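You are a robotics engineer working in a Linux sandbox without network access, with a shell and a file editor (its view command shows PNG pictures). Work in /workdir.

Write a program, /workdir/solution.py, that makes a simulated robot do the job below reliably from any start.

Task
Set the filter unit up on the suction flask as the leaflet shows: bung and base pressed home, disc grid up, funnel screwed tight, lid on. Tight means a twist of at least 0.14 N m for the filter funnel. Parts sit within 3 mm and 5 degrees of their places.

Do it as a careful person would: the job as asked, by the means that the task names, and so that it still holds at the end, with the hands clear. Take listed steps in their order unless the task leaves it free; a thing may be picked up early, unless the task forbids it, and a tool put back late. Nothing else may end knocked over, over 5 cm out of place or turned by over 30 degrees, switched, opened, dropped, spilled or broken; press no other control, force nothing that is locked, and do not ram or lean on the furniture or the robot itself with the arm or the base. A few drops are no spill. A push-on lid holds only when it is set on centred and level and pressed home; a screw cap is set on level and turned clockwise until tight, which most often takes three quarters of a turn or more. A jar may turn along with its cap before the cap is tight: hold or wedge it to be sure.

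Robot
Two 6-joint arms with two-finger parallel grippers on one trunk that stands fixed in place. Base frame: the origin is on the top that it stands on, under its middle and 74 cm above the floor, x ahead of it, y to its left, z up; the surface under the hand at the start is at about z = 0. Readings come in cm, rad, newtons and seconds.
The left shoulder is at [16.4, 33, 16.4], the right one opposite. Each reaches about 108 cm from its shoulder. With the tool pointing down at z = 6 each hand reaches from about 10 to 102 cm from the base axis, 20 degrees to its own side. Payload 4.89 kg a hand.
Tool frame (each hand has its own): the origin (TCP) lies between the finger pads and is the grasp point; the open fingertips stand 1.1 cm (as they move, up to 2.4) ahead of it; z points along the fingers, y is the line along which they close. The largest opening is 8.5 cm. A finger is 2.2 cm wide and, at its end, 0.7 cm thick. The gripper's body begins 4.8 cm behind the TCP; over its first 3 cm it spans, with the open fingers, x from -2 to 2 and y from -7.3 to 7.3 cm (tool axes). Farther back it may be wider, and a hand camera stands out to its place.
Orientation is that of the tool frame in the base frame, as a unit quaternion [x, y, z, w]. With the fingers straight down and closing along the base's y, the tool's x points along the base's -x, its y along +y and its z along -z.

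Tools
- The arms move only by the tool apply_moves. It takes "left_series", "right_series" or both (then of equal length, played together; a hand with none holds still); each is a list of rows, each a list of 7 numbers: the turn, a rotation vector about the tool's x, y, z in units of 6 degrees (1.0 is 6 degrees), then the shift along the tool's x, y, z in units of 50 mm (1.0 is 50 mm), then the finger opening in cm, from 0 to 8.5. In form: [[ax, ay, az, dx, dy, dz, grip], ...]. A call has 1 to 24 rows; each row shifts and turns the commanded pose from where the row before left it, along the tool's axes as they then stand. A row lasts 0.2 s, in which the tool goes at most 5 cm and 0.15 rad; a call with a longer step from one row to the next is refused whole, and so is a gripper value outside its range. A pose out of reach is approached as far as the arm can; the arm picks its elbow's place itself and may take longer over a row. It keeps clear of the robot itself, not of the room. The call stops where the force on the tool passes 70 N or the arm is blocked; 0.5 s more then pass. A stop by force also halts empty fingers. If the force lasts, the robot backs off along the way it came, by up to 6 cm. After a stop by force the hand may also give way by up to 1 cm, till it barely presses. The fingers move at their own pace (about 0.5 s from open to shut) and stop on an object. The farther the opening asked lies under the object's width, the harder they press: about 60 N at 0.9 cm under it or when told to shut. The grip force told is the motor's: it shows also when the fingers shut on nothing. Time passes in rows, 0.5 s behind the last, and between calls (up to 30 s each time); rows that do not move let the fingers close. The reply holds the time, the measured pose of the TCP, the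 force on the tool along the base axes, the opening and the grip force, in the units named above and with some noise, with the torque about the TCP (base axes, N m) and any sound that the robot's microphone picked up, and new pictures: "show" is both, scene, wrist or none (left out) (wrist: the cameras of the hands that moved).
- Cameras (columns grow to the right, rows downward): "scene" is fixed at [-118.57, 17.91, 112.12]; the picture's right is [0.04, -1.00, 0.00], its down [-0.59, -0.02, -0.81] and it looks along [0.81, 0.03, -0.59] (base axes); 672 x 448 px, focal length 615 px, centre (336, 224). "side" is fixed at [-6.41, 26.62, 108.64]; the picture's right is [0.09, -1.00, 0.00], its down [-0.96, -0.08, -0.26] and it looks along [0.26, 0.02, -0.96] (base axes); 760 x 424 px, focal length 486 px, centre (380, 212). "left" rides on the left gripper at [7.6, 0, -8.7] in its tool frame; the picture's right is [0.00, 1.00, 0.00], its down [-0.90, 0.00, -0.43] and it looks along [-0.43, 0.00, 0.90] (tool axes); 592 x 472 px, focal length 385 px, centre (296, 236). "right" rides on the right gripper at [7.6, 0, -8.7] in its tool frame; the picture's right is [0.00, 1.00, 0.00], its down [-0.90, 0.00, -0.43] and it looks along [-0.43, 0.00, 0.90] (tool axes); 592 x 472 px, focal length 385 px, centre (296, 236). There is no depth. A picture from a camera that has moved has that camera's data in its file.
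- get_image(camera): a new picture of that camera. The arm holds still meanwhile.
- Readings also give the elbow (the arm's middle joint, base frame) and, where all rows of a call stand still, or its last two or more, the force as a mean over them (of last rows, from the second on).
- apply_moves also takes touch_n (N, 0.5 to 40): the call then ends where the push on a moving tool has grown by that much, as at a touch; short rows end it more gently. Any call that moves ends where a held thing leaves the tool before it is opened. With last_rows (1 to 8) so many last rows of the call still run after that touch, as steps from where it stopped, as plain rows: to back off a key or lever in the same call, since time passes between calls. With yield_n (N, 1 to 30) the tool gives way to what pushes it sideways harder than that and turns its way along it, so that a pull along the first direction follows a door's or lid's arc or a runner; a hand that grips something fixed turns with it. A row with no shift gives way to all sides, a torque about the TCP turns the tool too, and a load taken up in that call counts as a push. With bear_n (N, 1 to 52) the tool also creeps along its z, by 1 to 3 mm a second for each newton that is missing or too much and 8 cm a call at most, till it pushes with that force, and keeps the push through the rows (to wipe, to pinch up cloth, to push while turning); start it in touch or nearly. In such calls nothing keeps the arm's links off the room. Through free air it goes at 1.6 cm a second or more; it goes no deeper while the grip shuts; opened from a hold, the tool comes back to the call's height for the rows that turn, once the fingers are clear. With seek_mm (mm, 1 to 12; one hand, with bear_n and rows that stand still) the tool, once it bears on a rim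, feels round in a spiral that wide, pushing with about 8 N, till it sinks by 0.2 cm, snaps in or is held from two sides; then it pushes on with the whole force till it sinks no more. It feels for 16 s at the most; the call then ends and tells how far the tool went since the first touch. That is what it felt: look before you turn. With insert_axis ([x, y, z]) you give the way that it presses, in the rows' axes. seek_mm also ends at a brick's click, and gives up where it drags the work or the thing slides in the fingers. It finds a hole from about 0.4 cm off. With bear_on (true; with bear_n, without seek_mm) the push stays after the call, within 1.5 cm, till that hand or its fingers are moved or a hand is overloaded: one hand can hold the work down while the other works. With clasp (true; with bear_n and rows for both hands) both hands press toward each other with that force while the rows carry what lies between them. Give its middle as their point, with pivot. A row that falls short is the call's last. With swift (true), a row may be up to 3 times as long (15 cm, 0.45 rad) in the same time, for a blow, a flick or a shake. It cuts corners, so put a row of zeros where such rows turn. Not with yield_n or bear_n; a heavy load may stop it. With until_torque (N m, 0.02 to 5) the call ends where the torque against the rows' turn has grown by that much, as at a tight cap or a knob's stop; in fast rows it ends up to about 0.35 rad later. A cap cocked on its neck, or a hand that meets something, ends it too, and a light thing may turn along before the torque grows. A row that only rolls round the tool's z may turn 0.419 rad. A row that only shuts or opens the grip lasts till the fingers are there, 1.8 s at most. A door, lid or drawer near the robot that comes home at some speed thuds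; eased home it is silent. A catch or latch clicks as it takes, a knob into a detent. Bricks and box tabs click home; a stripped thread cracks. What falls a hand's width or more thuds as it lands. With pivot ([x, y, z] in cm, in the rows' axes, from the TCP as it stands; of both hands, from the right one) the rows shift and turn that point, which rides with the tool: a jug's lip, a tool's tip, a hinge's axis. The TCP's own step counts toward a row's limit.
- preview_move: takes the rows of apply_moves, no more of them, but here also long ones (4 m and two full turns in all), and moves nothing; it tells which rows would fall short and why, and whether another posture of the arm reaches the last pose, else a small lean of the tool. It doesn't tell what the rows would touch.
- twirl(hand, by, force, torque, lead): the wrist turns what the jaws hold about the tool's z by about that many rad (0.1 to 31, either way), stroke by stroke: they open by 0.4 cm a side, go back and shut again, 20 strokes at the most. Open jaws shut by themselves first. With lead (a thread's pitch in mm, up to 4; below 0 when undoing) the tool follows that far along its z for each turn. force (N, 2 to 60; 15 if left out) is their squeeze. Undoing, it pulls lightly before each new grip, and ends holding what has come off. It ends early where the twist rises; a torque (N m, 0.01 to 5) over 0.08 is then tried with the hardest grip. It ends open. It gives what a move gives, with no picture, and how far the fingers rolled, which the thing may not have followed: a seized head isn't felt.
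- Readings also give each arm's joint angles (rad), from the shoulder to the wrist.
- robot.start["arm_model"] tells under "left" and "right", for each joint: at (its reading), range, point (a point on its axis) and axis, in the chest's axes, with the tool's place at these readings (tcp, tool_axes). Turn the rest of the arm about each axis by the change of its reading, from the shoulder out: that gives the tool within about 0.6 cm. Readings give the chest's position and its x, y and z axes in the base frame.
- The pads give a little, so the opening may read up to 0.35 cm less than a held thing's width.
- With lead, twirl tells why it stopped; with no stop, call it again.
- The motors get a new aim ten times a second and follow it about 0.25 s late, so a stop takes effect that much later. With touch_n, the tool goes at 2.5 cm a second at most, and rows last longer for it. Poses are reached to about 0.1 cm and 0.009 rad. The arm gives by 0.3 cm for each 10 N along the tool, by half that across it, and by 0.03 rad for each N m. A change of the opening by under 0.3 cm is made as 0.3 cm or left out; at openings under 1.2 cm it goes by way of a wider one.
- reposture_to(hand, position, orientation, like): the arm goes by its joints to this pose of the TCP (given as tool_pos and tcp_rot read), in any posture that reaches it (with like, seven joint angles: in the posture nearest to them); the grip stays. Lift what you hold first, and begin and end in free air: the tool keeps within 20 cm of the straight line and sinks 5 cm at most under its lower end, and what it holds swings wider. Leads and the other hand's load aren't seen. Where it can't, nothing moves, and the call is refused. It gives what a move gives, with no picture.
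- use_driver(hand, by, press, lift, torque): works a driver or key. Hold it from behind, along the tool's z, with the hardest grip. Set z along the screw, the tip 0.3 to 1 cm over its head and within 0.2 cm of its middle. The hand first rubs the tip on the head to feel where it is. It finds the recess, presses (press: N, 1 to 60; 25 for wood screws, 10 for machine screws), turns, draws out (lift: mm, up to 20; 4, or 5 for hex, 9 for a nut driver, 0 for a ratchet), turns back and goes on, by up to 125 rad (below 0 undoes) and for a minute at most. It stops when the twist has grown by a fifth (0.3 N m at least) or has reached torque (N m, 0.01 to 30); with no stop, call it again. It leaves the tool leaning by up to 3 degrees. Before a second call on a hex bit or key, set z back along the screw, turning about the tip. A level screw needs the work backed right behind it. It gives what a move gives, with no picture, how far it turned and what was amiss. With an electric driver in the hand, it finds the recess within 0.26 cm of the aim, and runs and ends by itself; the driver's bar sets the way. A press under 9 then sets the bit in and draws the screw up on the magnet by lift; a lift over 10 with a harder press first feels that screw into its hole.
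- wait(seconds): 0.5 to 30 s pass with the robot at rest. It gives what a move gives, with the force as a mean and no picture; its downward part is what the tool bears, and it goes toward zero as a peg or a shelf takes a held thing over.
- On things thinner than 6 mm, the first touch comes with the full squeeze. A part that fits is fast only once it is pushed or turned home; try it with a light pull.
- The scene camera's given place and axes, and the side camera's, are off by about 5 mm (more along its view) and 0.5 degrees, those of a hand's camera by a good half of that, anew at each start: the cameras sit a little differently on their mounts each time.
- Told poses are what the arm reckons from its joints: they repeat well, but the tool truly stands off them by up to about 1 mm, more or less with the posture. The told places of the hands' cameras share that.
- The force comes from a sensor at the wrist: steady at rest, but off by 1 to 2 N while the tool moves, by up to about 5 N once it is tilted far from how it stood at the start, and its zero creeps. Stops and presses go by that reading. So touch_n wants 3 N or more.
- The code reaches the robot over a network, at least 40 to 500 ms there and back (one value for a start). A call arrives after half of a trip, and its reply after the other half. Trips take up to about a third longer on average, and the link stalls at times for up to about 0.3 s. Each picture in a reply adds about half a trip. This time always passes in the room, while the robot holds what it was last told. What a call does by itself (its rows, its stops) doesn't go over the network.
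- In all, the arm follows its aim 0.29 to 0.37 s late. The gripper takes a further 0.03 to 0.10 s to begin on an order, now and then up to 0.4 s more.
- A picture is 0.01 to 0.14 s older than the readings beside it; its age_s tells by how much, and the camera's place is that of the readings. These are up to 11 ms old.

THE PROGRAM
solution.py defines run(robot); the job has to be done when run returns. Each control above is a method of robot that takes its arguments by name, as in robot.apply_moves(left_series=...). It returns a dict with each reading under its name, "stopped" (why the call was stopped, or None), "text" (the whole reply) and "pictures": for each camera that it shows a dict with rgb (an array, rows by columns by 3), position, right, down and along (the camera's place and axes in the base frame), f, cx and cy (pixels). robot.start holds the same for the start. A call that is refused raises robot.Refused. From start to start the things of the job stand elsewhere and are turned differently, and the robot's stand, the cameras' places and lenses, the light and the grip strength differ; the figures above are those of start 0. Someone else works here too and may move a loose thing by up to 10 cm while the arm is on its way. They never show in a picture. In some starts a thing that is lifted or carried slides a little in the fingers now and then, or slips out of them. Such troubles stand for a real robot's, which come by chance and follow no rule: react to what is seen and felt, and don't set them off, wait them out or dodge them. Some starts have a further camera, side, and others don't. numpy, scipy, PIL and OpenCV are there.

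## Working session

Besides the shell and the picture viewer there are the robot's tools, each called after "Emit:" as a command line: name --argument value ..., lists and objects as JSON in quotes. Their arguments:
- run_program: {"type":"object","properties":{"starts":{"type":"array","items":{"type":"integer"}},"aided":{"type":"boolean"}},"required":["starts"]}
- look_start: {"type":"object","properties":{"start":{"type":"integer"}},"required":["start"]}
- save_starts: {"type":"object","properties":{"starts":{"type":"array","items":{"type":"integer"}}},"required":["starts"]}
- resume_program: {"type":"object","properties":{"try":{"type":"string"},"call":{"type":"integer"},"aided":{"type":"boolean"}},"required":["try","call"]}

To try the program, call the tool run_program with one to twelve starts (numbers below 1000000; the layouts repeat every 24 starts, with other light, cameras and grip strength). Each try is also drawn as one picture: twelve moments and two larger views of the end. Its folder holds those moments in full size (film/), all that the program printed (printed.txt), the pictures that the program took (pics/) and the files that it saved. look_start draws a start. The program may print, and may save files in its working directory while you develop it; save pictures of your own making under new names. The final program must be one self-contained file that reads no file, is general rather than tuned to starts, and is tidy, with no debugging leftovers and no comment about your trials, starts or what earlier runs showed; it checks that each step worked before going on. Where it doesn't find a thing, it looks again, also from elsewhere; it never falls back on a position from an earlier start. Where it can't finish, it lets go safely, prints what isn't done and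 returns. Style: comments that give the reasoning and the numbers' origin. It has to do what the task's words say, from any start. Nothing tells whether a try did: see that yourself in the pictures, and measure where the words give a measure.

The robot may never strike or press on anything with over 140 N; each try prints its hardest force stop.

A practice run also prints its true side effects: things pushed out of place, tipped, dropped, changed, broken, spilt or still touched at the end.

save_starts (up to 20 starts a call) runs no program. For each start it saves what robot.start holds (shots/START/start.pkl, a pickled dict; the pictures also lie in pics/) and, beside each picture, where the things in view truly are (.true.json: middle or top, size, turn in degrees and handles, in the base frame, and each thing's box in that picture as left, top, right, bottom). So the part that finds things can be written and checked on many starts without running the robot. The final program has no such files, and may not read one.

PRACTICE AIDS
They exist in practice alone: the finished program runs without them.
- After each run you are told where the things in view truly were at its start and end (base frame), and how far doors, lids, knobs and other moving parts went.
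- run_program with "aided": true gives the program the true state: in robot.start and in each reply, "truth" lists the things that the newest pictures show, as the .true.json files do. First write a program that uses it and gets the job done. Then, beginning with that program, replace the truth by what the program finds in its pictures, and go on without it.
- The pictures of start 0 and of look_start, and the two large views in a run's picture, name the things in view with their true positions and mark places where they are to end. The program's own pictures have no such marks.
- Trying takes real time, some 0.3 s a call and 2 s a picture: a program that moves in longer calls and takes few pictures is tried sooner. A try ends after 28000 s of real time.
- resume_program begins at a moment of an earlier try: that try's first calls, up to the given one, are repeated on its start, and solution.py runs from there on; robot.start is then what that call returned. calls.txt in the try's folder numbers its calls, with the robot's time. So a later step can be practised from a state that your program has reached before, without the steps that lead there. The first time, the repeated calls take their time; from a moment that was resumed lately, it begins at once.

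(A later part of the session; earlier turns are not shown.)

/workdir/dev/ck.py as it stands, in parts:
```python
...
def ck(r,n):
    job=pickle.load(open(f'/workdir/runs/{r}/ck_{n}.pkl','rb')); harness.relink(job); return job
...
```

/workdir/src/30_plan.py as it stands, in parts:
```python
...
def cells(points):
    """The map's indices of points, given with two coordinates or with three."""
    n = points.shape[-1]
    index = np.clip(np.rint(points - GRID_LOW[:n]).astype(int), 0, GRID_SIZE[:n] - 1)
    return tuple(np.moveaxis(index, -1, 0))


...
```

```bash
cd /workdir && cat src/80_place.py src/84_grasp.py
```

```text
# ---------------------------------------------------------------------------
# What is known of the workplace, and getting about in it.
# ---------------------------------------------------------------------------

# The merit from which a fit counts as the part. Glass and amber plastic show few of their edges.
CONVINCING = {FLASK: 0.2, BUNG: 0.45, BASE: 0.42, DISC: 0.6, FUNNEL: 0.33, LID: 0.55}


class Workplace:
    def __init__(self, robot):
        self.rig = Rig(robot)
        self.bench = BenchMap()
        self.poses = {}         # of the parts that rest somewhere, as far as they are known
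        self.last_seen = {}     # for each part, a point near which to look for it
        self.hunches = {}       # and where something looked a little like it
        self.stack = [FLASK]    # what has been put together
        self.load = {}          # for a hand that holds something: the part and the hold
        self.top = None         # the cells where there surely is bench
        self.berth = 2.5        # the room that a travelling arm leaves, where it can
        self.dead_ends = {hand: [] for hand in HANDS}       # postures to which no way was found
        self.bench.clear(self.rig.balls(ARM_BALLS))

    # Moving about

    def obstacles(self, without=None):
        # Fingers that take the flask by its neck also lie against the bung.
        found = [c for part, pose in self.poses.items() for c in part.cylinders(pose)
                 if part is not without and (part, without) != (BUNG, FLASK)]
        if FLASK in self.poses:
            # The flask may turn, so its barb may point any way.
            barb = apply(self.poses[FLASK], BARB_HEIGHT * Z)
            found.append(cylinder(barb - 0.5 * Z, barb + 0.5 * Z, BARB_REACH))
        elif self.bench.flask_found:
            # It is gone from its place, by 10 cm at most.
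            middle = flat(self.last_seen[FLASK])
            top = home_height(self.stack[-1]) + self.stack[-1].height
            found.append(cylinder(middle - 50 * Z, middle + top * Z, 10 + FLASK.radius))
        return found

    def space(self, hand):
        load = ()
        if hand in self.load:
            part, hold = self.load[hand]
            load = balls_along(part.cylinders(inv(hold.tool)))
        return Space(hand, self.rig.joints(OTHER[hand]), self.obstacles(), self.bench.field,
                     self.rig.bumps[hand], self.rig.opening(hand), load)

    def swing(self, hand):
        """How far the first joint can turn either way. Its housing is low, and has no way round anything."""
        now, space, ends = self.rig.joints(hand), self.space(hand), []
        for way in (-0.05, 0.05):
            postures = now + np.outer(np.arange(100), [way, 0, 0, 0, 0, 0])
            room = space.gaps(postures)[1][:, HOUSING]
            ends.append(postures[np.minimum.accumulate(room) > min(0.0, room[0]) - 0.2][-1, 0])
        return ends

    def reach(self, hand, goal):
        """Goes to a posture, if there is a way."""
        corners = find_route(self.space(hand), self.rig.joints(hand), goal, self.berth)
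        for corner in corners[1:]:      # it comes to rest at each, so that none is cut
            self.rig.go(hand, corner)
        return bool(corners)

    def travel(self, hand, goals):
        """Goes to the first of a few postures to which there is a way, and tells which."""
        for k, goal in enumerate(itertools.islice(goals, 4)):
            if self.reach(hand, goal):
                return k
            self.dead_ends[hand].append(goal)
        raise Setback(f"the {hand} arm has no free way")

    def remoteness(self, hand, joints, near):
        """How far a posture is from another, in cm; much more where a way to one like it was sought in vain."""
        return norm((joints - near) * LEVER) + 300 * sum(norm((joints - goal) * LEVER) < 50
                                                         for goal in self.dead_ends[hand])

    def parking(self, hand, points):
        """A posture that takes up little room, as far from some points as the upper arm is free to go."""
        now = self.rig.joints(hand)
        space = Space(hand, lookout(-1.0, 0.0), self.obstacles(), self.bench.field, self.rig.bumps[hand], WIDE_OPEN)
        above = np.vstack([flat(point) + np.outer([5, 20, 40, 60], Z) for point in points])

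        def worth(joints):
            distances = distance_to_cylinders(above, arm_cylinders(hand, joints))
            return np.minimum(distances, 30).mean() - 2 * abs(joints[0] - now[0]) - 2 * abs(joints[1])

        return max(leeway(space, now, 1.0), key=worth, default=now)

    def park(self, hand, points):
        """Takes an arm out of the way as far as it can. The other one may have to make way for that."""
        if not self.retreat(hand, points) and self.retreat(OTHER[hand], [shoulder_of(hand)]):
            self.retreat(hand, points)

    def retreat(self, hand, points):
        goal = self.parking(hand, points)
        return norm(goal - self.rig.joints(hand)) < 0.05 or self.reach(hand, goal)

    # Looking

    def look(self, hand):
        view = self.rig.look(hand)
        view.held = self.carried(hand, view.tool)
        return view

    def carried(self, hand, tool):
        return [(part.bulk, tool @ inv(hold.tool)) for holder, (part, hold) in self.load.items()
                if holder == hand]

    def in_sight(self, view, point):
        """Whether a view shows a part at that point, with nothing before it."""
        around = point + ring(2.8, 0, 8)
        before = view.held + [(part.bulk, pose) for part, pose in self.poses.items()
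                              if norm(flat(part.middle(pose) - point)) > 4]
        return (view.shows(around).all() and not view.hidden(around, before).any()
                and not screened(around, view.eye, self.bench.heights).any())

    def viewpoints(self, hand, point, distance, near, earlier):
        """Postures that show a point, unlike the earlier views; those closest to near first."""
        attitudes = [frame(point, np.sin(lean) * heading(bearing) - np.cos(lean) * Z, heading(bearing + roll))
                     for bearing in circle(12) for lean in (0.2, 0.55, 0.9) for roll in circle(4)]
        attitudes.append(tool_poses(hand, near)[0] @ CAMERA)
        attitudes[-1][:3, 3] = point
        # The point is to lie above the picture's middle, away from the fingers, or else beside a load.
        sights = [[0, 0.15, -1]] + ([[0.45, 0.2, -1], [-0.45, 0.2, -1]] if hand in self.load else [])
        cameras = np.array([attitude @ shift(distance * unit(np.array(sight)))
                            for attitude in attitudes for sight in sights])
        joints, room = self.space(hand).rate((cameras @ inv(CAMERA))[:, None], self.swing(hand))
        trial = copy.copy(self.rig.latest[hand])
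        for k in sorted(np.flatnonzero(room > 0.2), key=lambda k: self.remoteness(hand, joints[k, 0], near)):
            trial.pose, trial.balls = cameras[k], self.rig.balls(**{hand: joints[k, 0]})
            trial.held = self.carried(hand, cameras[k] @ inv(CAMERA))
            if self.in_sight(trial, point) and all(angle(view.eye - point, trial.eye - point) > 0.7
                                                   for view in earlier):
                yield joints[k, 0]

    def look_at(self, hand, point, distance, near=None, earlier=()):
        near = self.rig.joints(hand) if near is None else near
        self.travel(hand, self.viewpoints(hand, point, distance, near, earlier))
        return self.look(hand)

    def look_closely(self, point, distance):
        """Two views of a point from different sides, or one where there is no more room."""
        for hand in sorted(HANDS, key=lambda hand: norm(self.rig.pose(hand)[:3, 3] - point)):
            views = []
            with contextlib.suppress(Setback):
                for _ in range(2):
                    views.append(self.look_at(hand, point, distance, earlier=views))
            if views:
                return views
        raise Setback("no camera gets a close look")

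    def neighbours(self, part):
        """The other parts that are near enough to hide some of it. Glass hides nothing."""
        return [(other.solid, pose) for other, pose in self.poses.items() if other not in (part, FLASK)
                and norm(flat(other.middle(pose) - part.middle(self.poses[part]))) < 12]

    def note(self, part, pose):
        """Records a part's pose. What has been put together moves as one."""
        self.poses[part], self.last_seen[part] = pose, part.middle(pose)
        for other in self.stack if part in self.stack else ():
            self.poses[other] = shift(flat(part.middle(pose)) + home_height(other) * Z)
            self.last_seen[other] = other.middle(self.poses[other])

    def supposing(self, spot, stack):
        """The workplace as it would be with that stack at that spot."""
        trial = copy.copy(self)
        trial.poses, trial.last_seen, trial.stack = dict(self.poses), dict(self.last_seen), stack
        trial.note(FLASK, shift(spot))
        return trial

    def lose(self, part):
        for lost in self.stack if part in self.stack else [part]:
            self.poses.pop(lost, None)

    def ground(self, point, radius):
        """The cells near a point on which a part could lie: not those under a leaflet."""
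        return within(radius, point) & (ndimage.grey_erosion(self.bench.measured(), 3) < 13)

    def spot(self, part, views, centre, radius):
        """Looks for a part in the views, round a point. Tells whether it shows."""
        standing = home_height(part) if part in self.stack else None
        taken = [other.middle(pose) for other, pose in self.poses.items()
                 if other is not part and other not in self.stack]
        fits = [fit for fit in sightings(part, views, self.ground(centre, radius), self.bench.measured(), standing)
                if all(norm(part.middle(fit.pose) - middle) > 3 for middle in taken)]
        self.hunches[part] = [part.middle(fit.pose) for fit in fits[:2] if fit.merit > 0.55 * CONVINCING[part]]
        fits = [fit for fit in fits if fit.merit > CONVINCING[part]]
        if fits:
            # Other kits on the bench have things that look much the same, but farther off.
            best = max(fits, key=lambda fit: fit.merit - 0.003 * norm(part.middle(fit.pose) - centre))
            self.note(part, best.pose)
            self.bench.flask_found |= part is FLASK
        if FLASK in self.poses:
            self.bench.forget(self.obstacles())
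            self.bench.update()
        return bool(fits)

    def look_round(self):
        """Maps the bench and finds the parts."""
        rig = self.rig
        for hand in HANDS:
            # Before anything has been seen, the one way that is sure to be free is up, by the elbow.
            now = rig.joints(hand)
            for joints in np.linspace(now, lookout(*now[[0, 1, 5]]), 3)[1:]:
                rig.go(hand, joints)
                self.bench.look_through(rig.look(hand))
        for camera in rig.fixed_cameras:
            self.bench.look_through(rig.look(camera))
        self.bench.update()
        scene = rig.latest["scene"]
        focus = scene.at_height(scene.centre, 8.0)      # this camera is aimed at the job
        self.last_seen = dict.fromkeys(PARTS, focus)
        wanted = 1.0 * within(40, focus) + within(60, focus)
        survey = Survey(rig, self.bench, self.space)
        # Once the flask is found, the arms may move more freely and see the rest.
        for stops in (6, 8):
            survey.cover(wanted, stops, focus)
            self.spot(FLASK, survey.views, focus, 75)
        survey.cover(0 * wanted, 8, focus)      # what is left in doubt round the shoulders
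        for part in SEATS:
            self.spot(part, survey.views, focus, 75)
        self.top = self.between_things(focus)

    def between_things(self, focus):
        """The bench is convex, so it lies under the hull of all that stands on it."""
        standing = (self.bench.measured() > 2) & within(60, focus)
        for point in [np.zeros(3), *map(shoulder_of, HANDS), *self.last_seen.values()]:
            standing |= within(5, point)
        hull = cv2.convexHull(cv2.findNonZero(standing.astype(np.uint8)))
        return cv2.fillConvexPoly(np.zeros(GRID_SIZE[:2], np.uint8), hull, 1)

    def search(self, part):
        """Looks for a part from new places, farther and farther round where it was last seen."""
        centre = self.last_seen[part]
        survey = Survey(self.rig, self.bench, self.space)
        for hand in HANDS:
            self.park(hand, [centre])
        for radius, times, stops in ((22, 2, 3), (45, 3, 7), (100, 3, 14)):
            survey.cover(times * 1.0 * within(radius, centre), stops, centre)
            # Any one of the parts that have been put together tells where they all are.
            if any(self.spot(sought, survey.views, centre, radius + 5) or self.follow_up(sought)
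                   for sought in (self.stack if part in self.stack else [part])):
                return
        raise Setback(f"the {part.name} is nowhere to be seen")

    def follow_up(self, part):
        """Takes a close look at what seemed a little like the part from afar. Tells whether it is there."""
        for point in self.hunches[part]:
            with contextlib.suppress(Setback):
                if self.spot(part, self.look_closely(point, 30.0), point, 8):
                    return True
        return False

    def confirm(self, part, views, off=0.4):
        """Refines the pose of a resting part. Tells whether it still is about where it was."""
        fit = fit_on_bench(part, self.poses[part], views, off, 0.15 * off, self.neighbours(part))
        if fit.count < 30 and any(view.held for view in views):
            return True     # it is hidden by what the hand carries, so the last sight of it stands
        # In the stack, the other parts cover much of its colour.
        if fit.support > 0.3 if part in self.stack else fit.merit > 0.8 * CONVINCING[part]:
            self.note(part, fit.pose)
            return True
        return False


def home_height(part):
    return SEATS[part].home if part in SEATS else 0.0
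# ---------------------------------------------------------------------------
# Choosing the hand and the hold, and where to change them if need be.
# ---------------------------------------------------------------------------

STAND_OFF = 6.0     # from here the hand goes straight in, with the part in the middle of its picture
HOVER = 3.0         # and from this height a part is let straight down
REGRASP = 8.0       # the cost of a change of grip; an unhandy hold or a tight corner costs 1 to 3
FULL_SWING = 26.0   # from this far off its axis, a shoulder's housing gets past the whole stack
# tool is the tool's pose in the part's frame, joints the posture from which it goes in.
Way = collections.namedtuple("Way", "cost hand hold tool joints")


class Planner:
    """The ways to take one part and to set it somewhere, as things stand now."""

    def __init__(self, place, part, failures):
        self.place, self.part, self.failures = place, part, failures
        self.work = [flat(place.last_seen[FLASK]), place.last_seen[part]]
        self.parked = {hand: place.parking(hand, self.work) for hand in HANDS}
        self.swing = {hand: place.swing(hand) for hand in HANDS}

    def space(self, hand, width, pose):
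        shut = gripper_balls(width)     # the tips move forward as the fingers close
        return Space(hand, self.parked[OTHER[hand]], self.place.obstacles(self.part), self.place.bench.field,
                     self.place.rig.bumps[hand], min(width + PLAY, WIDE_OPEN), shut[shut[:, 3] < 0.5],
                     self.part.cylinders(pose))

    def ways(self, hand, hold, pose, rise, setting, sides=24):
        """The sides from which a hold can be taken at a pose, or given up there; the best first.

        The empty hand moves along its fingers, the loaded one straight up or down by rise.
        """
        grasps = np.array([turn(side * Z) for side in circle(sides)]) @ hold.tool
        tools = pose @ grasps
        # The fingers point no higher than level, and close along a line that is roughly level.
        usable = (tools[:, 2, 2] < 0.05) & (np.abs(tools[:, 2, 1]) < 0.6)
        grasps, tools = grasps[usable], tools[usable]
        if not len(tools):
            return []
        runs = np.stack([tools @ shift(-STAND_OFF * Z), tools @ shift(-STAND_OFF / 2 * Z), tools,
                         shift(rise / 2 * Z) @ tools, shift(rise * Z) @ tools], 1)
        space = self.space(hand, hold.width, pose)
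        joints, least = space.rate(runs[:, ::-1] if setting else runs, self.swing[hand])
        found = []
        for grasp, tool, run in zip(grasps[least > 0], tools[least > 0], joints[least > 0]):
            cramped = np.mean(np.clip(2.5 - space.clearance(run), 0, None) ** 2) / 2
            # The last joint needs some way left for corrections.
            cramped += 3 * max(0.0, np.abs(run[:, 5]).max() - 2.7)
            far = self.place.remoteness(hand, run[0], self.place.rig.joints(hand)) / 150
            failed = sum(unlikeness(tool, other) < 1 for other in self.failures)
            found.append(Way(cramped + far + 4 * abs(tool[2, 1]) + 4 * failed, hand, hold, grasp, run[0]))
        return sorted(found, key=cost_of)

    def takings(self, hand, hold, pose, sides=24):
        return self.ways(hand, hold, pose, lift_of(self.part, pose), False, sides)

    def releases(self, hand, hold, pose):
        return self.ways(hand, hold, shift(0.2 * Z) @ pose, HOVER, True)

    def seatings(self, hand, hold):
        seat = SEATS[self.part]
        # Fingertips may come down on the seat's rim, so the last bit is left to the sense of touch.
        foot = seat.loose + 0.4
        return self.ways(hand, hold, shift(self.work[0] + foot * Z), seat.rim + HOVER - foot, True)

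    def direct(self):
        """For each hand and hold that can set the part on its seat, the cost of that."""
        return {(hand, hold): hold.cost + ways[0].cost for hand in HANDS for hold in HOLDS[self.part]
                if hold.cost is not None for ways in [self.seatings(hand, hold)] if ways}

    def free_spots(self):
        """A few places with room all round."""
        place = self.place
        room = np.min([place.bench.field[:, :, 1], place.bench.field[:, :, 12] - 5,
                       distance_to_cylinders(PLACES + Z, place.obstacles(self.part)),
                       distance_to_cylinders(PLACES + Z, MAST) - 5,
                       distance_to_cylinders(PLACES + Z, COLUMN["left"] + COLUMN["right"]) - 10], 0)
        room = place.top * np.minimum(room, 14) - 0.02 * norm(PLACES - self.work[1])
        for _ in range(6):
            if room.max() > 5:
                spot = PLACES.reshape(-1, 3)[np.argmax(room)]
                room[within(14, spot)] = 0
                yield spot

    def layings(self):
        """Pairs of a pose in which to let the part go, and the pose in which it then rests."""
        part = self.part
        # From 60 degrees a flat part falls onto its foot: a way to turn it over.
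        tilts = {BUNG: [(0, 0), (90, 90)], BASE: [(90, 90)], DISC: [(0, 0), (60, 0)],
                 FUNNEL: [(0, 0), (91, 91)], LID: [(0, 0), (60, 0)]}[part]
        for spot, (released, rest) in itertools.product(self.free_spots(), tilts):
            for yaw in circle(8 if released else 1):
                yield part.resting(spot, released * DEG, yaw), part.resting(spot, rest * DEG, yaw)

    def detours(self):
        """What each hand and hold costs, with up to three changes of grip; and where to change."""
        @functools.cache
        def reachable(pose):
            return {(hand, hold): ways[0].cost for hand in HANDS for hold in HOLDS[self.part]
                    for ways in [self.takings(hand, hold, np.reshape(pose, (4, 4)), 8)] if ways}

        costs, layings = dict(self.direct), list(self.layings())
        for _ in range(3):
            onward = [min((cost + costs.get(key, np.inf) for key, cost in reachable(tuple(rest.flat)).items()),
                          default=np.inf) + 4 * angle(released[:3, 2], rest[:3, 2]) for released, rest in layings]
            for rest_cost, (released, _) in zip(onward, layings):
                for key, cost in reachable(tuple(released.flat)).items():
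                    costs[key] = min(costs.get(key, np.inf), REGRASP + cost + rest_cost)
        return costs, [(cost, *laying) for cost, laying in zip(onward, layings) if cost < np.inf]

    def grasps(self):
        """The ways to take the part from which it can reach its seat; the best first."""
        pose = self.place.poses[self.part]
        takings = [way for hand in HANDS for hold in HOLDS[self.part] for way in self.takings(hand, hold, pose)]

        def rated(costs):
            ways = [way._replace(cost=way.cost + costs.get((way.hand, way.hold), np.inf)) for way in takings]
            return sorted((way for way in ways if way.cost < np.inf), key=cost_of)

        ways = rated(self.direct)
        if takings and (not ways or ways[0].cost > REGRASP + 4):
            ways = rated(self.detours[0])
        return ways or self.makeshift_grasps(pose)

    def makeshift_grasps(self, pose):
        """Ways to take the part with any hold in which it can be laid down to advantage."""
        found = []
        for hand, hold in itertools.product(HANDS, makeshifts(self.part)):
            ways = self.takings(hand, hold, pose, 48)
            if ways and any(self.releases(hand, hold, released) for _, released, _ in self.detours[1]):
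                found += ways
        return sorted(found, key=cost_of)


def crampedness(place, spot, shoulder_room):
    """The cost of turning the funnel by half a turn, if the flask stood at that spot."""
    if any(norm(flat(spot - shoulder_of(hand))) < shoulder_room for hand in HANDS):
        return np.inf
    trial = place.supposing(spot, PARTS[:PARTS.index(FUNNEL) + 1])
    planner = Planner(trial, FUNNEL, [])
    options = [planner.ways(hand, TWIST, trial.poses[FUNNEL], HOVER, False) for hand in HANDS]
    return min((ways[11].cost for ways in options if len(ways) > 11), default=np.inf)


def removal(planner, shoulder_room):
    """A way to take the flask by its neck, and a short step that gives the arms room to work on it."""
    place, here = planner.place, planner.work[0]
    others = MAST + COLUMN["left"] + COLUMN["right"]
    others += [c for part, pose in place.poses.items() if norm(flat(pose[:3, 3]) - here) > 1
               for c in part.cylinders(pose)]
    takings = sorted((way for hand in HANDS for hold in HOLDS[FLASK]
                      for way in planner.takings(hand, hold, shift(here))), key=cost_of)
    for distance in (4.0, 8.0, 12.0):
        spots = here + ring(distance, 0, 12)
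        room = np.minimum(place.bench.field[cells(spots + Z)], distance_to_cylinders(spots + Z, others))
        spots = spots[(room > FLASK.radius + 1) & (place.top[cells(spots[:, :2])] > 0)]
        costs = np.array([crampedness(place, spot, shoulder_room) for spot in spots])
        for spot in spots[np.argsort(costs)[:np.isfinite(costs).sum()]]:
            there = Planner(place.supposing(spot, place.stack), FLASK, [])
            for way in takings[:60]:
                if any(np.allclose(way.tool, other.tool) for other in there.takings(way.hand, way.hold, shift(spot))):
                    return way, spot - here
    raise Setback("the flask stands where no hand can work on it")


def cost_of(way):
    return way.cost


def lift_of(part, pose):
    """How far to lift a part straight up. An upright base has its stem in a hole."""
    return 0.6 if part is FLASK else 7.0 if part is BASE and pose[2, 2] > 0.9 else HOVER
```

```bash
cd /workdir && awk -F'[][ ]' '$2>=134' runs/042_start19/log.txt | cut -c1-200; grep -n -B3 -A3 "force on the tool passed\|70 N\|overload" runs/042_start9/log.txt | cut -c1-260 | head -30
```

```text
[134 511s]   r {} n3 g4.8 [65.28, -29.92, 3.18] F [-0.2, 1.5, 0.0] M [-0.12, -0.02, 0.19] op 5.57 33.0 
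[135 512s] deliver right base
[136 514s] hold base ['0.76', '0.77'] 336 [-0.03  0.   -0.11 -0.09 -1.27  0.09] [ 62.53 -29.78   5.68] tilt 89.1 z 5.62 TRUE [62.4, -29.8, 5.8] y-69.0 t90 z2.9
[137 517s]   r {} n24 g4.8 [64.01, -33.29, 12.34] F [-0.4, 2.0, -1.0] M [-0.16, 0.04, 0.2] op 4.72 0.0 ['st 8: the held thing left the tool']
[137 517s] SETBACK Slipped('it slipped out of the fingers')
[138 519s] CHECKPOINT
[138 519s] locate base
[138 519s] search base
[153 564s]   sightings [(0.6, 76, -51, 68), (0.59, 76, -51, 67), (0.44, 40, -34, 91)]
[153 564s] spot base True 2 [ 76.75 -51.8    1.97] tilt 68.8 z 0.49 TRUE [76.9, -52.0, 1.9] y155.0 t69 z-2.3
[153 564s] make_room
[153 565s] pick_up base
[155 579s] confirm base True 1 m0.76 s0.76 n215 [ 76.97 -51.9    1.97] tilt 68.7 z 0.48 TRUE [76.9, -52.0, 1.9] y155.0 t69 z-2.3
[158 583s] confirm base True 1 m0.80 s0.80 n283 [ 76.99 -51.91   1.96] tilt 68.3 z 0.44 TRUE [76.9, -52.0, 1.9] y155.0 t69 z-2.3
[158 583s] grip way(right 60 c3.4) base
[160 587s]   r {'touch_n': 6.0} n20 g7.3 [75.9, -54.2, 5.19] F [0.0, 0.2, 1.1] M [0.01, 0.02, -0.01] op 7.33 0.7 ['st 17: TOUCH']
[160 587s] SETBACK Setback('the fingers did not get hold of it')
[161 588s] let_go right
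[163 591s] CHECKPOINT
[163 591s] make_room
[163 592s] pick_up base
[167 600s] confirm base True 1 m0.81 s0.81 n149 [ 77.25 -52.08   1.94] tilt 68.6 z 0.45 TRUE [77.2, -52.1, 1.9] y155.0 t69 z-2.5
[170 603s] confirm base True 1 m0.77 s0.77 n175 [ 77.26 -52.05   1.92] tilt 68.8 z 0.43 TRUE [77.2, -52.1, 1.9] y155.0 t69 z-2.5
[170 603s] grip way(right -60 c4.9) base
[172 607s]   r {'touch_n': 6.0} n20 g7.3 [76.28, -54.5, 5.21] F [0.4, 0.0, 1.0] M [0.05, 0.04, -0.03] op 7.33 0.3 ['st 17: TOUCH']
[172 607s] SETBACK Setback('the fingers did not get hold of it')
[173 608s] let_go right
[175 611s] CHECKPOINT
[175 611s] make_room
[175 612s] pick_up base
[178 620s] confirm base True 1 m0.75 s0.75 n215 [ 77.22 -52.03   1.91] tilt 68.7 z 0.42 TRUE [77.2, -52.1, 1.9] y155.0 t69 z-2.5
[182 624s] confirm base True 1 m0.83 s0.83 n320 [ 77.26 -52.07   1.9 ] tilt 68.2 z 0.38 TRUE [77.2, -52.1, 1.9] y155.0 t69 z-2.5
[182 624s] grip way(right 60 c6.9) base
[184 627s]   r {'touch_n': 6.0} n20 g7.3 [76.3, -54.45, 5.21] F [0.0, 0.5, 1.6] M [-0.01, 0.02, -0.02] op 7.33 0.3 ['st 17: TOUCH']
[184 627s] SETBACK Setback('the fingers did not get hold of it')
[185 628s] let_go right
[187 631s] CHECKPOINT
[187 631s] make_room
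[187 632s] pick_up base
[190 639s] confirm base True 1 m0.73 s0.73 n222 [ 77.24 -52.06   1.9 ] tilt 68.5 z 0.40 TRUE [77.2, -52.1, 1.9] y155.0 t69 z-2.5
[193 642s] confirm base True 1 m0.77 s0.77 n238 [ 77.23 -52.07   1.89] tilt 68.8 z 0.41 TRUE [77.2, -52.1, 1.9] y155.0 t69 z-2.5
[193 642s] grip way(right -90 c7.4) base
[195 647s]   r {'touch_n': 6.0} n21 g7.3 [76.65, -53.54, 4.64] F [0.4, 0.6, 1.5] M [0.0, 0.02, -0.03] op 7.33 0.3 ['st 19: TOUCH']
[195 647s] SETBACK Setback('the fingers did not get hold of it')
lib.Setback: the fingers did not get hold of it
72-[155 619s] press_home base
73-[160 628s] inspect True base 1 s0.83 n154 [ 39.09 -26.85  11.79] tilt 0.5 z 7.69 TRUE [39.1, -26.8, 11.8] y158.0 t0 z7.7
74-[162 632s]   r {'touch_n': 4.0} n23 g1.2 [39.09, -26.86, 17.96] F [0.2, -0.1, 0.7] M [0.02, 0.05, 0.01] op 1.24 0.1 ['st 14: TOUCH']
75:[163 635s]   r {'bear_n': 50.0, 'insert_axis': [0.0034690511224901143, -0.0019926037589389585, 0.9999919975752652]} n10 g1.2 [39.08, -26.87, 17.84] F [-0.8, -0.4, 2.4] M [0.01, 0.05, 0.0] op 1.21 0.0 ['heard: snap', 'stops so far: 1, the hardest at 81 N', '
76-[164 637s]   r {'bear_n': 3.0, 'insert_axis': [0.0034690511224901143, -0.0019926037589389585, 0.9999919975752652]} n6 g1.2 [39.1, -26.86, 17.84] F [-0.4, -0.3, 2.5] M [0.03, 0.08, 0.01] op 1.21 0.1 ['stops so far: 1, the hardest at 81 N']
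77-[164 637s] let_go right
78-[165 639s]   r {} n3 g1.2 [39.1, -26.86, 17.84] F [-0.5, -0.2, 2.5] M [0.03, 0.06, 0.0] op 1.21 0.1 ['stops so far: 1, the hardest at 81 N']
```

```bash
cd /workdir && cat src/70_survey.py; sed -n '/^class BenchMap/,$p' src/40_view.py; sed -n 75p runs/042_start9/log.txt
```

```text
# ---------------------------------------------------------------------------
# Looking the bench over.
# ---------------------------------------------------------------------------

LOOKOUT = 72.0      # height of the wrist while surveying: the fingers stay 20 cm above a leaflet
NOD = 0.13          # the upper arm moves the hand by 6 cm with this turn


def covered(view, points):
    """Which points a view shows well inside its picture, and near enough to make things out."""
    return view.shows(points, 25) & (norm(points - view.eye) < 85)


def pan_toward(hand, point):
    """About the first joint's angle that brings the hand over a point."""
    offset = point * MIRROR[hand][:3] - SHOULDER
    return np.arctan2(offset[1], offset[0]) - 0.3


def lookout(pan, lift, roll=0.0, height=LOOKOUT):
    """The posture with the upper arm as given, the wrist raised, and the hand hanging down."""
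    pitch = np.arccos(min((height - SHOULDER[2] - UPPER_ARM * np.cos(lift)) / FOREARM, 0.9))
    pitch = max(pitch, np.arcsin(np.clip((2 - UPPER_ARM * np.sin(lift)) / FOREARM, 0, 1)))
    elbow = max(pitch - lift, 0.5)
    return np.array([pan, lift, elbow, lift + elbow, np.pi / 2, roll])


def leeway(space, now, room):
    """Postures with the hand high up, all over the range in which the upper arm is free to move."""
    pans = now[0] + 0.1 * np.arange(min(int((-2.5 - now[0]) / 0.1), 0), max((2.5 - now[0]) / 0.1, 1))
    lifts = now[1] + NOD * np.arange(min(int((-0.8 - now[1]) / NOD), 0), max((0.6 - now[1]) / NOD, 1))
    postures = np.array([[lookout(pan, lift, now[5], LOOKOUT + 17) for lift in lifts] for pan in pans])
    free = space.no_tighter(postures, now, room)
    regions = ndimage.label(free[:, :, :FIRST_OF_FOREARM].all(2))[0]
    return postures[(regions == regions[pans == now[0], lifts == now[1]]) & free.all(2)]


def stations(space, now, toward):
    """Triples of tool poses, 6 cm apart, that need no turn of the first joint between."""
    hand, facing = space.hand, pan_toward(space.hand, toward)
    options = np.vstack([now[:2], leeway(space, now, 0.0)[:, :2]])
    options = options[np.abs(options[:, 0] - facing) <= max(1.0, abs(now[0] - facing))]
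    up, out = np.array([[0, 0, -0.17, 0, 0, 0], [0, NOD, -NOD, 0, 0, 0]])
    arms, apart = [], np.full(len(options), 9.0)
    # Each is the one that is farthest from those before, so that the range's very corners are used.
    while len(arms) < 28 and apart.max() > 0:
        upper = options[np.argmax(apart)]
        apart = np.minimum(apart, norm(options - upper))
        # As long as there is doubt all round the upper arm, the elbow has to do it alone.
        step = next((step for step in (out, -out) if norm(options - upper - step[:2]).min() < 0.01), -up)
        arms += [lookout(*upper, height=LOOKOUT + more) + [0 * up, step, up] for more in (0, 14)]
    attitudes = [frame(np.zeros(3), np.sin(lean) * heading(bearing) - np.cos(lean) * Z,
                       heading(bearing + np.pi / 2)) @ inv(CAMERA)
                 for bearing in circle(8) for lean in (0.05, 0.45, 0.8)]
    triples = []
    for arm in arms:
        vectors = links(hand, arm)
        knees = np.array(on_links(WRIST_SIDE, UPPER_ARM, fore=FOREARM)) @ vectors
        for attitude in attitudes:
            z, poses = attitude[:3, 2], np.tile(attitude, (3, 1, 1))
            poses[:, :3, 3] = knees + WRIST_LINK * MIRROR[hand][1] * unit(np.cross(z, vectors[0, 1])) + TOOL_LINK * z
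            triples.append(poses)
    return np.array(triples)


class Survey:
    """Takes the hand cameras to wherever they show the most of what is still to be seen."""

    def __init__(self, rig, bench, space_of):
        self.rig, self.bench, self.space_of = rig, bench, space_of
        self.views, self.times_seen = [], np.zeros(GRID_SIZE[:2])

    def needs(self, wanted):
        """Sample points on ground not seen as often as wanted, and in doubtful space; and weights."""
        ground = np.clip(wanted - self.times_seen, 0, 2)[::4, ::4] * 16
        # A small patch of doubt beside a shoulder keeps the whole arm from turning.
        matters = wanted ** 2 + 12 * sum(within(24, shoulder_of(hand)) for hand in HANDS)
        air = self.bench.suspect(self.bench.measured()) * 0.7 ** self.bench.tries
        air = (air * matters[..., None])[::2, ::2, ::4] * [2, 1, 0.5]
        return (np.vstack([PLACES[::4, ::4][ground > 0], VOXELS[::2, ::2, ::4][air > 0.6]]),
                np.r_[ground[ground > 0], air[air > 0.6]])

    def offers(self, space, points, weights, toward):
        """The stations that would show enough, each with its worth."""
        hand, now = space.hand, self.rig.joints(space.hand)
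        triples = stations(space, now, toward)
        joints, room = space.rate(triples)
        fit = room > min(0.0, space.clearance(now) - 0.05)
        trial = copy.copy(self.rig.latest[hand])
        for poses, q in zip(triples[fit], joints[fit]):
            trial.pose, trial.balls = poses[0] @ CAMERA, self.rig.balls(**{hand: q[0]})
            gain = weights @ covered(trial, points)
            if gain > 150 and not any(norm(view.eye - trial.eye) < 10 and angle(
                    view.pose[:3, 2], trial.pose[:3, 2]) < 0.3 for view in self.views):
                yield gain / (1 + norm((q[0] - now) * LEVER) / 600), space, q

    def visit_best(self, wanted, toward):
        """One more station; False if none helps."""
        rig, needs = self.rig, self.needs(wanted)
        offers = [offer for hand in HANDS for offer in self.offers(self.space_of(hand), *needs, toward)]
        for _, space, triple in sorted(offers, key=lambda offer: -offer[0]):
            route = Route(space, rig.joints(space.hand), triple[0], 2.5)
            if space.no_tighter(triple, route.start, 0.0).all() and route.free(route.start, route.goal):
                views = []
                for joints in triple:
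                    rig.go(space.hand, joints)
                    views.append(rig.look(space.hand))
                self.bench.add(views)
                self.bench.update()
                self.views.append(views[0])
                self.times_seen += covered(views[0], PLACES)
                return True
        return False

    def cover(self, wanted, most, toward):
        """Visits stations until each cell was seen as often as wanted says."""
        for _ in range(most):
            if not self.visit_best(wanted, toward):
                break
        for camera in self.rig.fixed_cameras:
            self.bench.look_through(self.rig.look(camera))
        self.bench.update()
        for hand in HANDS:
            self.rig.calibrate(hand)
        for view in self.views:
            view.pose = view.told @ self.rig.mount[view.name]
class BenchMap:
    """What stands on the bench, as heights.

    Stereo alone misses too much. So the space that the arms sweep counts as
    occupied until a picture has looked through it, onto something plain or
    onto something that is measured to lie farther on.
    """

    def __init__(self):
        self.points, self.rays = np.zeros((0, 3)), np.zeros((0, 3))
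        self.doubt = np.ones(VOXELS.shape[:3], bool)
        self.void = np.zeros(GRID_SIZE, bool)
        self.tries = np.zeros(VOXELS.shape[:3], int)
        self.flask_found = False
        self.heights = self.field = None

    def clear(self, balls):
        """Nothing else is where the robot starts. The rim is what plans keep between it and the map."""
        for ball in balls[balls[:, 2] - balls[:, 3] < LEVELS[-1] + 2]:
            near = within(ball[3] + 1.9, ball)
            half = np.sqrt((ball[3] + 1.9) ** 2 - norm(PLACES[near] - flat(ball[:3])) ** 2)[:, None]
            self.doubt[near] &= (LEVELS > ball[2] + half) | (LEVELS < ball[2] - half) & (ball[2] > 20)
            self.void[near] |= np.abs(STOREYS - ball[2]) < half

    def look_through(self, view, ceiling=99.0):
        _, energy, grain = detail(view)
        robot = view.robot_mask()[::2, ::2]
        ceiling = np.where((energy[::2, ::2] > 6 * grain) & ~robot, ceiling, 0.0)
        ceiling = ndimage.grey_dilation(ceiling, 5)     # allows for the error in the camera's pose
        pixels = view.project(VOXELS[self.doubt])
        inside = view.inside(pixels, 6)
        columns, rows = (pixels[inside] / 2).astype(int).T
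        where = tuple(np.argwhere(self.doubt)[inside].T)
        self.tries[where] += ~robot[rows, columns] & (view.name in HANDS)
        self.doubt[where] = robot[rows, columns] | (LEVELS[where[2]] < ceiling[rows, columns])

    def add(self, views):
        points, ceiling = stereo(views)
        self.points = np.vstack([self.points, points])
        self.rays = np.vstack([self.rays, unit(points - views[0].eye)])
        self.look_through(views[0], ceiling)
        for view in views[1:]:
            self.look_through(view)

    def forget(self, cylinders):
        """Takes out the things that are kept track of by themselves."""
        # Stereo fattens an edge by up to 2 cm, and errs by more along the line of sight.
        kept = np.all([distance_to_cylinders(self.points + along * self.rays, cylinders) > 2.2
                       for along in (-2, 0, 2, 4)], 0)
        self.points, self.rays = self.points[kept], self.rays[kept]
        self.doubt[self.doubt] = distance_to_cylinders(VOXELS[self.doubt], cylinders) > 4

    def trim(self):
        """Takes the fringe off what is in doubt: look_through leaves about 2 cm round everything."""
        self.doubt = ndimage.binary_erosion(self.doubt, np.ones((5, 5, 1)), border_value=1)
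        self.update()

    def measured(self):
        count = np.zeros(GRID_SIZE)
        np.add.at(count, cells(self.points), 1)
        # A real edge gives a run of points; a mismatch stands alone.
        solid = (count > 0) & (27 * ndimage.uniform_filter(count, 3) > 7.5)
        heights = np.max(solid * STOREYS, 2).astype(float)
        return ndimage.grey_closing(heights, 5)     # blank faces between their edges

    def suspect(self, measured):
        """The doubtful voxels that could rest on others: nothing floats, and little overhangs."""
        suspect = self.doubt.copy()
        if self.flask_found:
            # The flask is the one slim thing that is tall enough to matter and hard to measure.
            feet = ndimage.grey_opening(suspect[..., 0], 3) | (measured >= LEVELS[0])
            islands = ndimage.label(ndimage.grey_dilation(feet, 3))[0]
            spans = [0] + [max(islands[box].shape) for box in ndimage.find_objects(islands)]
            suspect[..., 0] &= np.array(spans)[islands] > 31
        for k in range(1, len(LEVELS)):
            suspect[..., k] &= ndimage.binary_dilation(suspect[..., k - 1], iterations=2)
        return suspect & (LEVELS > measured[..., None])

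    def update(self):
        measured = self.measured()
        self.heights = np.maximum(measured, np.max(self.suspect(measured) * LEVELS, 2))
        self.field = distance_field(under(measured) | under(self.heights) & ~self.void)
[163 635s]   r {'bear_n': 50.0, 'insert_axis': [0.0034690511224901143, -0.0019926037589389585, 0.9999919975752652]} n10 g1.2 [39.08, -26.87, 17.84] F [-0.8, -0.4, 2.4] M [0.01, 0.05, 0.0] op 1.21 0.0 ['heard: snap', 'stops so far: 1, the hardest at 81 N', 'st 7: the force on the tool passed its limit at 81 N (the readings are from after the stop)']
```

```bash
cd /workdir && cat dev/ck.py && cat > /tmp/a.py <<'E'
import sys; sys.path.insert(0,'/workdir/dev')
from ck import *
np.set_printoptions(linewidth=200)
for n in (126,163):
    job=ck('042_start19',n); b=job.place.bench
    i,j=cells(np.array([68.,-54]))
    print(b.heights[i-8:i+12,j-9:j+10].round().astype(int))
E
python3 /tmp/a.py
```

```text
from t_find import *
import harness
def ck(r,n):
    job=pickle.load(open(f'/workdir/runs/{r}/ck_{n}.pkl','rb')); harness.relink(job); return job
def mapimg(pl,marks=(),scale=5):
    H=pl.bench.heights; im=cv2.applyColorMap(np.uint8(np.clip(H*9,0,255)),cv2.COLORMAP_JET); im[H==0]=90; im[(H>pl.bench.measured())]//=2
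    im=cv2.resize(im,None,fx=scale,fy=scale,interpolation=0)
    px=lambda p:(int((p[1]-GRID_LOW[1]+.5)*scale),int((p[0]-GRID_LOW[0]+.5)*scale))
    for p,P in pl.poses.items(): cv2.circle(im,px(p.middle(P)),int(p.radius*scale),(255,255,255),1); cv2.putText(im,p.name[:2],px(p.middle(P)),0,.4,(255,255,255))
    for b in pl.rig.balls():
        if b[2]<20: cv2.circle(im,px(b),int(b[3]*scale),(0,0,0),1)
    for m in marks: cv2.circle(im,px(m),3,(255,0,255),-1)
    return im[20*scale:150*scale,35*scale:215*scale]
def lean(hold): return round(np.arctan2(-hold.tool[0,2],-hold.tool[2,2])/DEG)
def why(P,pose,holds,hands=HANDS):
  for h in hands:
    for hold in holds:
        tools=pose@np.array([turn(s*Z) for s in circle(24)])@hold.tool
        tools=tools[(tools[:,2,2]<.05)&(abs(tools[:,2,1])<.6)]
        if not len(tools): continue
        runs=np.stack([tools@shift(-6*Z),tools@shift(-3*Z),tools,shift(1.5*Z)@tools,shift(3*Z)@tools],1)
        sp=P.space(h,hold.width,pose); J,l=sp.rate(runs,P.swing[h]); k=np.argmax(l)
        if l[k]>-9:
            c,g=sp.gaps(J[k]); i,b=np.unravel_index(np.argmin(g),g.shape); print(h,hold.width,lean(hold),l[k].round(2),'step',i,'ball',b,c[i,b],J[k,2])
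[[ 0  0  0  0  0  0  0  0  0  0  0  0  0  0  0  0  0  0  0]
 [ 0  0  0  0  0  0  0  0  0  0  0  0  0  0  0  0  0  0  0]
 [ 0  0  0  0  0  0  0  0  0  0  0  0  0  0  0  0  0  0  0]
 [ 0  0  0  0  0  0  0  0  2  3  0  0  0  0  0  0  0  0  0]
 [ 0  0  0  0  0  0  0  0  2  4  4  3  0  0  0  0  0  0  0]
 [ 0  0  0  0  0  0  0  0  2  4  4  4  4  0  0  0  0  0  0]
 [ 0  0  0  0  0  3  4  4  4  4  4  4  4  4  0  0  0  0  0]
 [ 0  0  0  0  4  4  4  4  4  4  4  4  5  4  3  0  0  0  0]
 [ 0  0  0  0  4  4  4  4  4  4  4  4  4  4  4  0  0  0  0]
 [ 0  0  0  0  4  4  4  4  4  4  4  3  3  3  3  3  0  0  0]
 [ 0  0  0  0  4  4  4  4  4  4  4  3  0  0  0  0  0  0  0]
 [ 0  0  0  0  0  3  4  4  4  4  4  3  0  0  0  0  0  0  0]
 [ 0  0  0  0  0  0  3  4  4  4  4  3  0  0  0  0  0  0  0]
 [ 0  0  0  0  0  0  0  0  4  4  4  0  0  0  0  0  0  0  0]
 [ 0  0  0  0  0  0  0  0  3  4  0  0  0  0  0  0  0  0  0]
 [ 0  0  0  0  0  0  0  0  0  0  0  0  0  0  0  0  0  0  0]
 [ 0  0  0  0  0  0  0  0  0  0  0  0  0  0  0  0  0  0  0]
 [ 0  0  0  0  0  0  0  0  0  0  0  0  0  0  0  0  0  0  0]
 [27  0  0  0  0  0  0  0  0  0  0  0  0  0  0  0  0  0  0]
 [27  0  0  0  0  0  0  0  0  0  0  0  0  0  0  0  0  0  0]]
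[[0 0 0 0 0 0 0 0 0 0 0 0 0 0 0 0 0 0 0]
 [0 0 0 0 0 0 0 0 0 0 0 0 0 0 0 0 0 0 0]
 [0 0 0 0 0 0 0 0 0 0 0 0 0 0 0 0 0 0 0]
 [0 0 0 0 0 0 0 0 2 3 2 0 0 0 0 0 0 0 0]
 [0 0 0 0 0 0 0 0 3 5 4 3 0 0 0 0 0 0 0]
 [0 0 0 0 0 0 0 0 3 5 4 4 4 0 0 0 0 0 0]
 [0 0 0 0 0 3 4 4 4 4 4 4 4 4 0 0 0 0 0]
 [0 0 0 0 4 4 4 4 4 4 4 4 5 4 3 0 0 0 0]
 [0 0 0 0 4 4 4 4 4 4 4 4 4 4 4 0 0 0 0]
 [0 0 0 0 4 4 4 4 4 4 4 3 3 3 3 3 0 0 0]
 [0 0 0 0 4 4 4 4 4 4 0 0 0 0 0 0 0 0 0]
 [0 0 0 0 0 3 4 4 0 0 0 0 0 0 0 0 0 0 0]
 [0 0 0 0 0 0 3 0 0 0 0 0 0 0 0 0 0 0 0]
 [0 0 0 0 0 0 0 0 0 0 0 0 0 0 0 0 0 0 0]
 [0 0 0 0 0 0 0 0 0 0 0 0 0 0 0 0 0 0 0]
 [0 0 0 0 0 0 0 0 0 0 0 0 0 0 0 0 0 0 0]
 [0 0 0 0 0 0 0 0 0 0 0 0 0 0 0 0 0 0 0]
 [0 0 0 0 0 0 0 0 0 0 0 0 0 0 0 0 0 0 0]
 [0 0 0 0 0 0 0 0 0 0 0 0 0 0 0 0 0 0 0]
 [0 0 0 0 0 0 0 0 0 0 0 0 0 0 0 0 0 0 0]]
```

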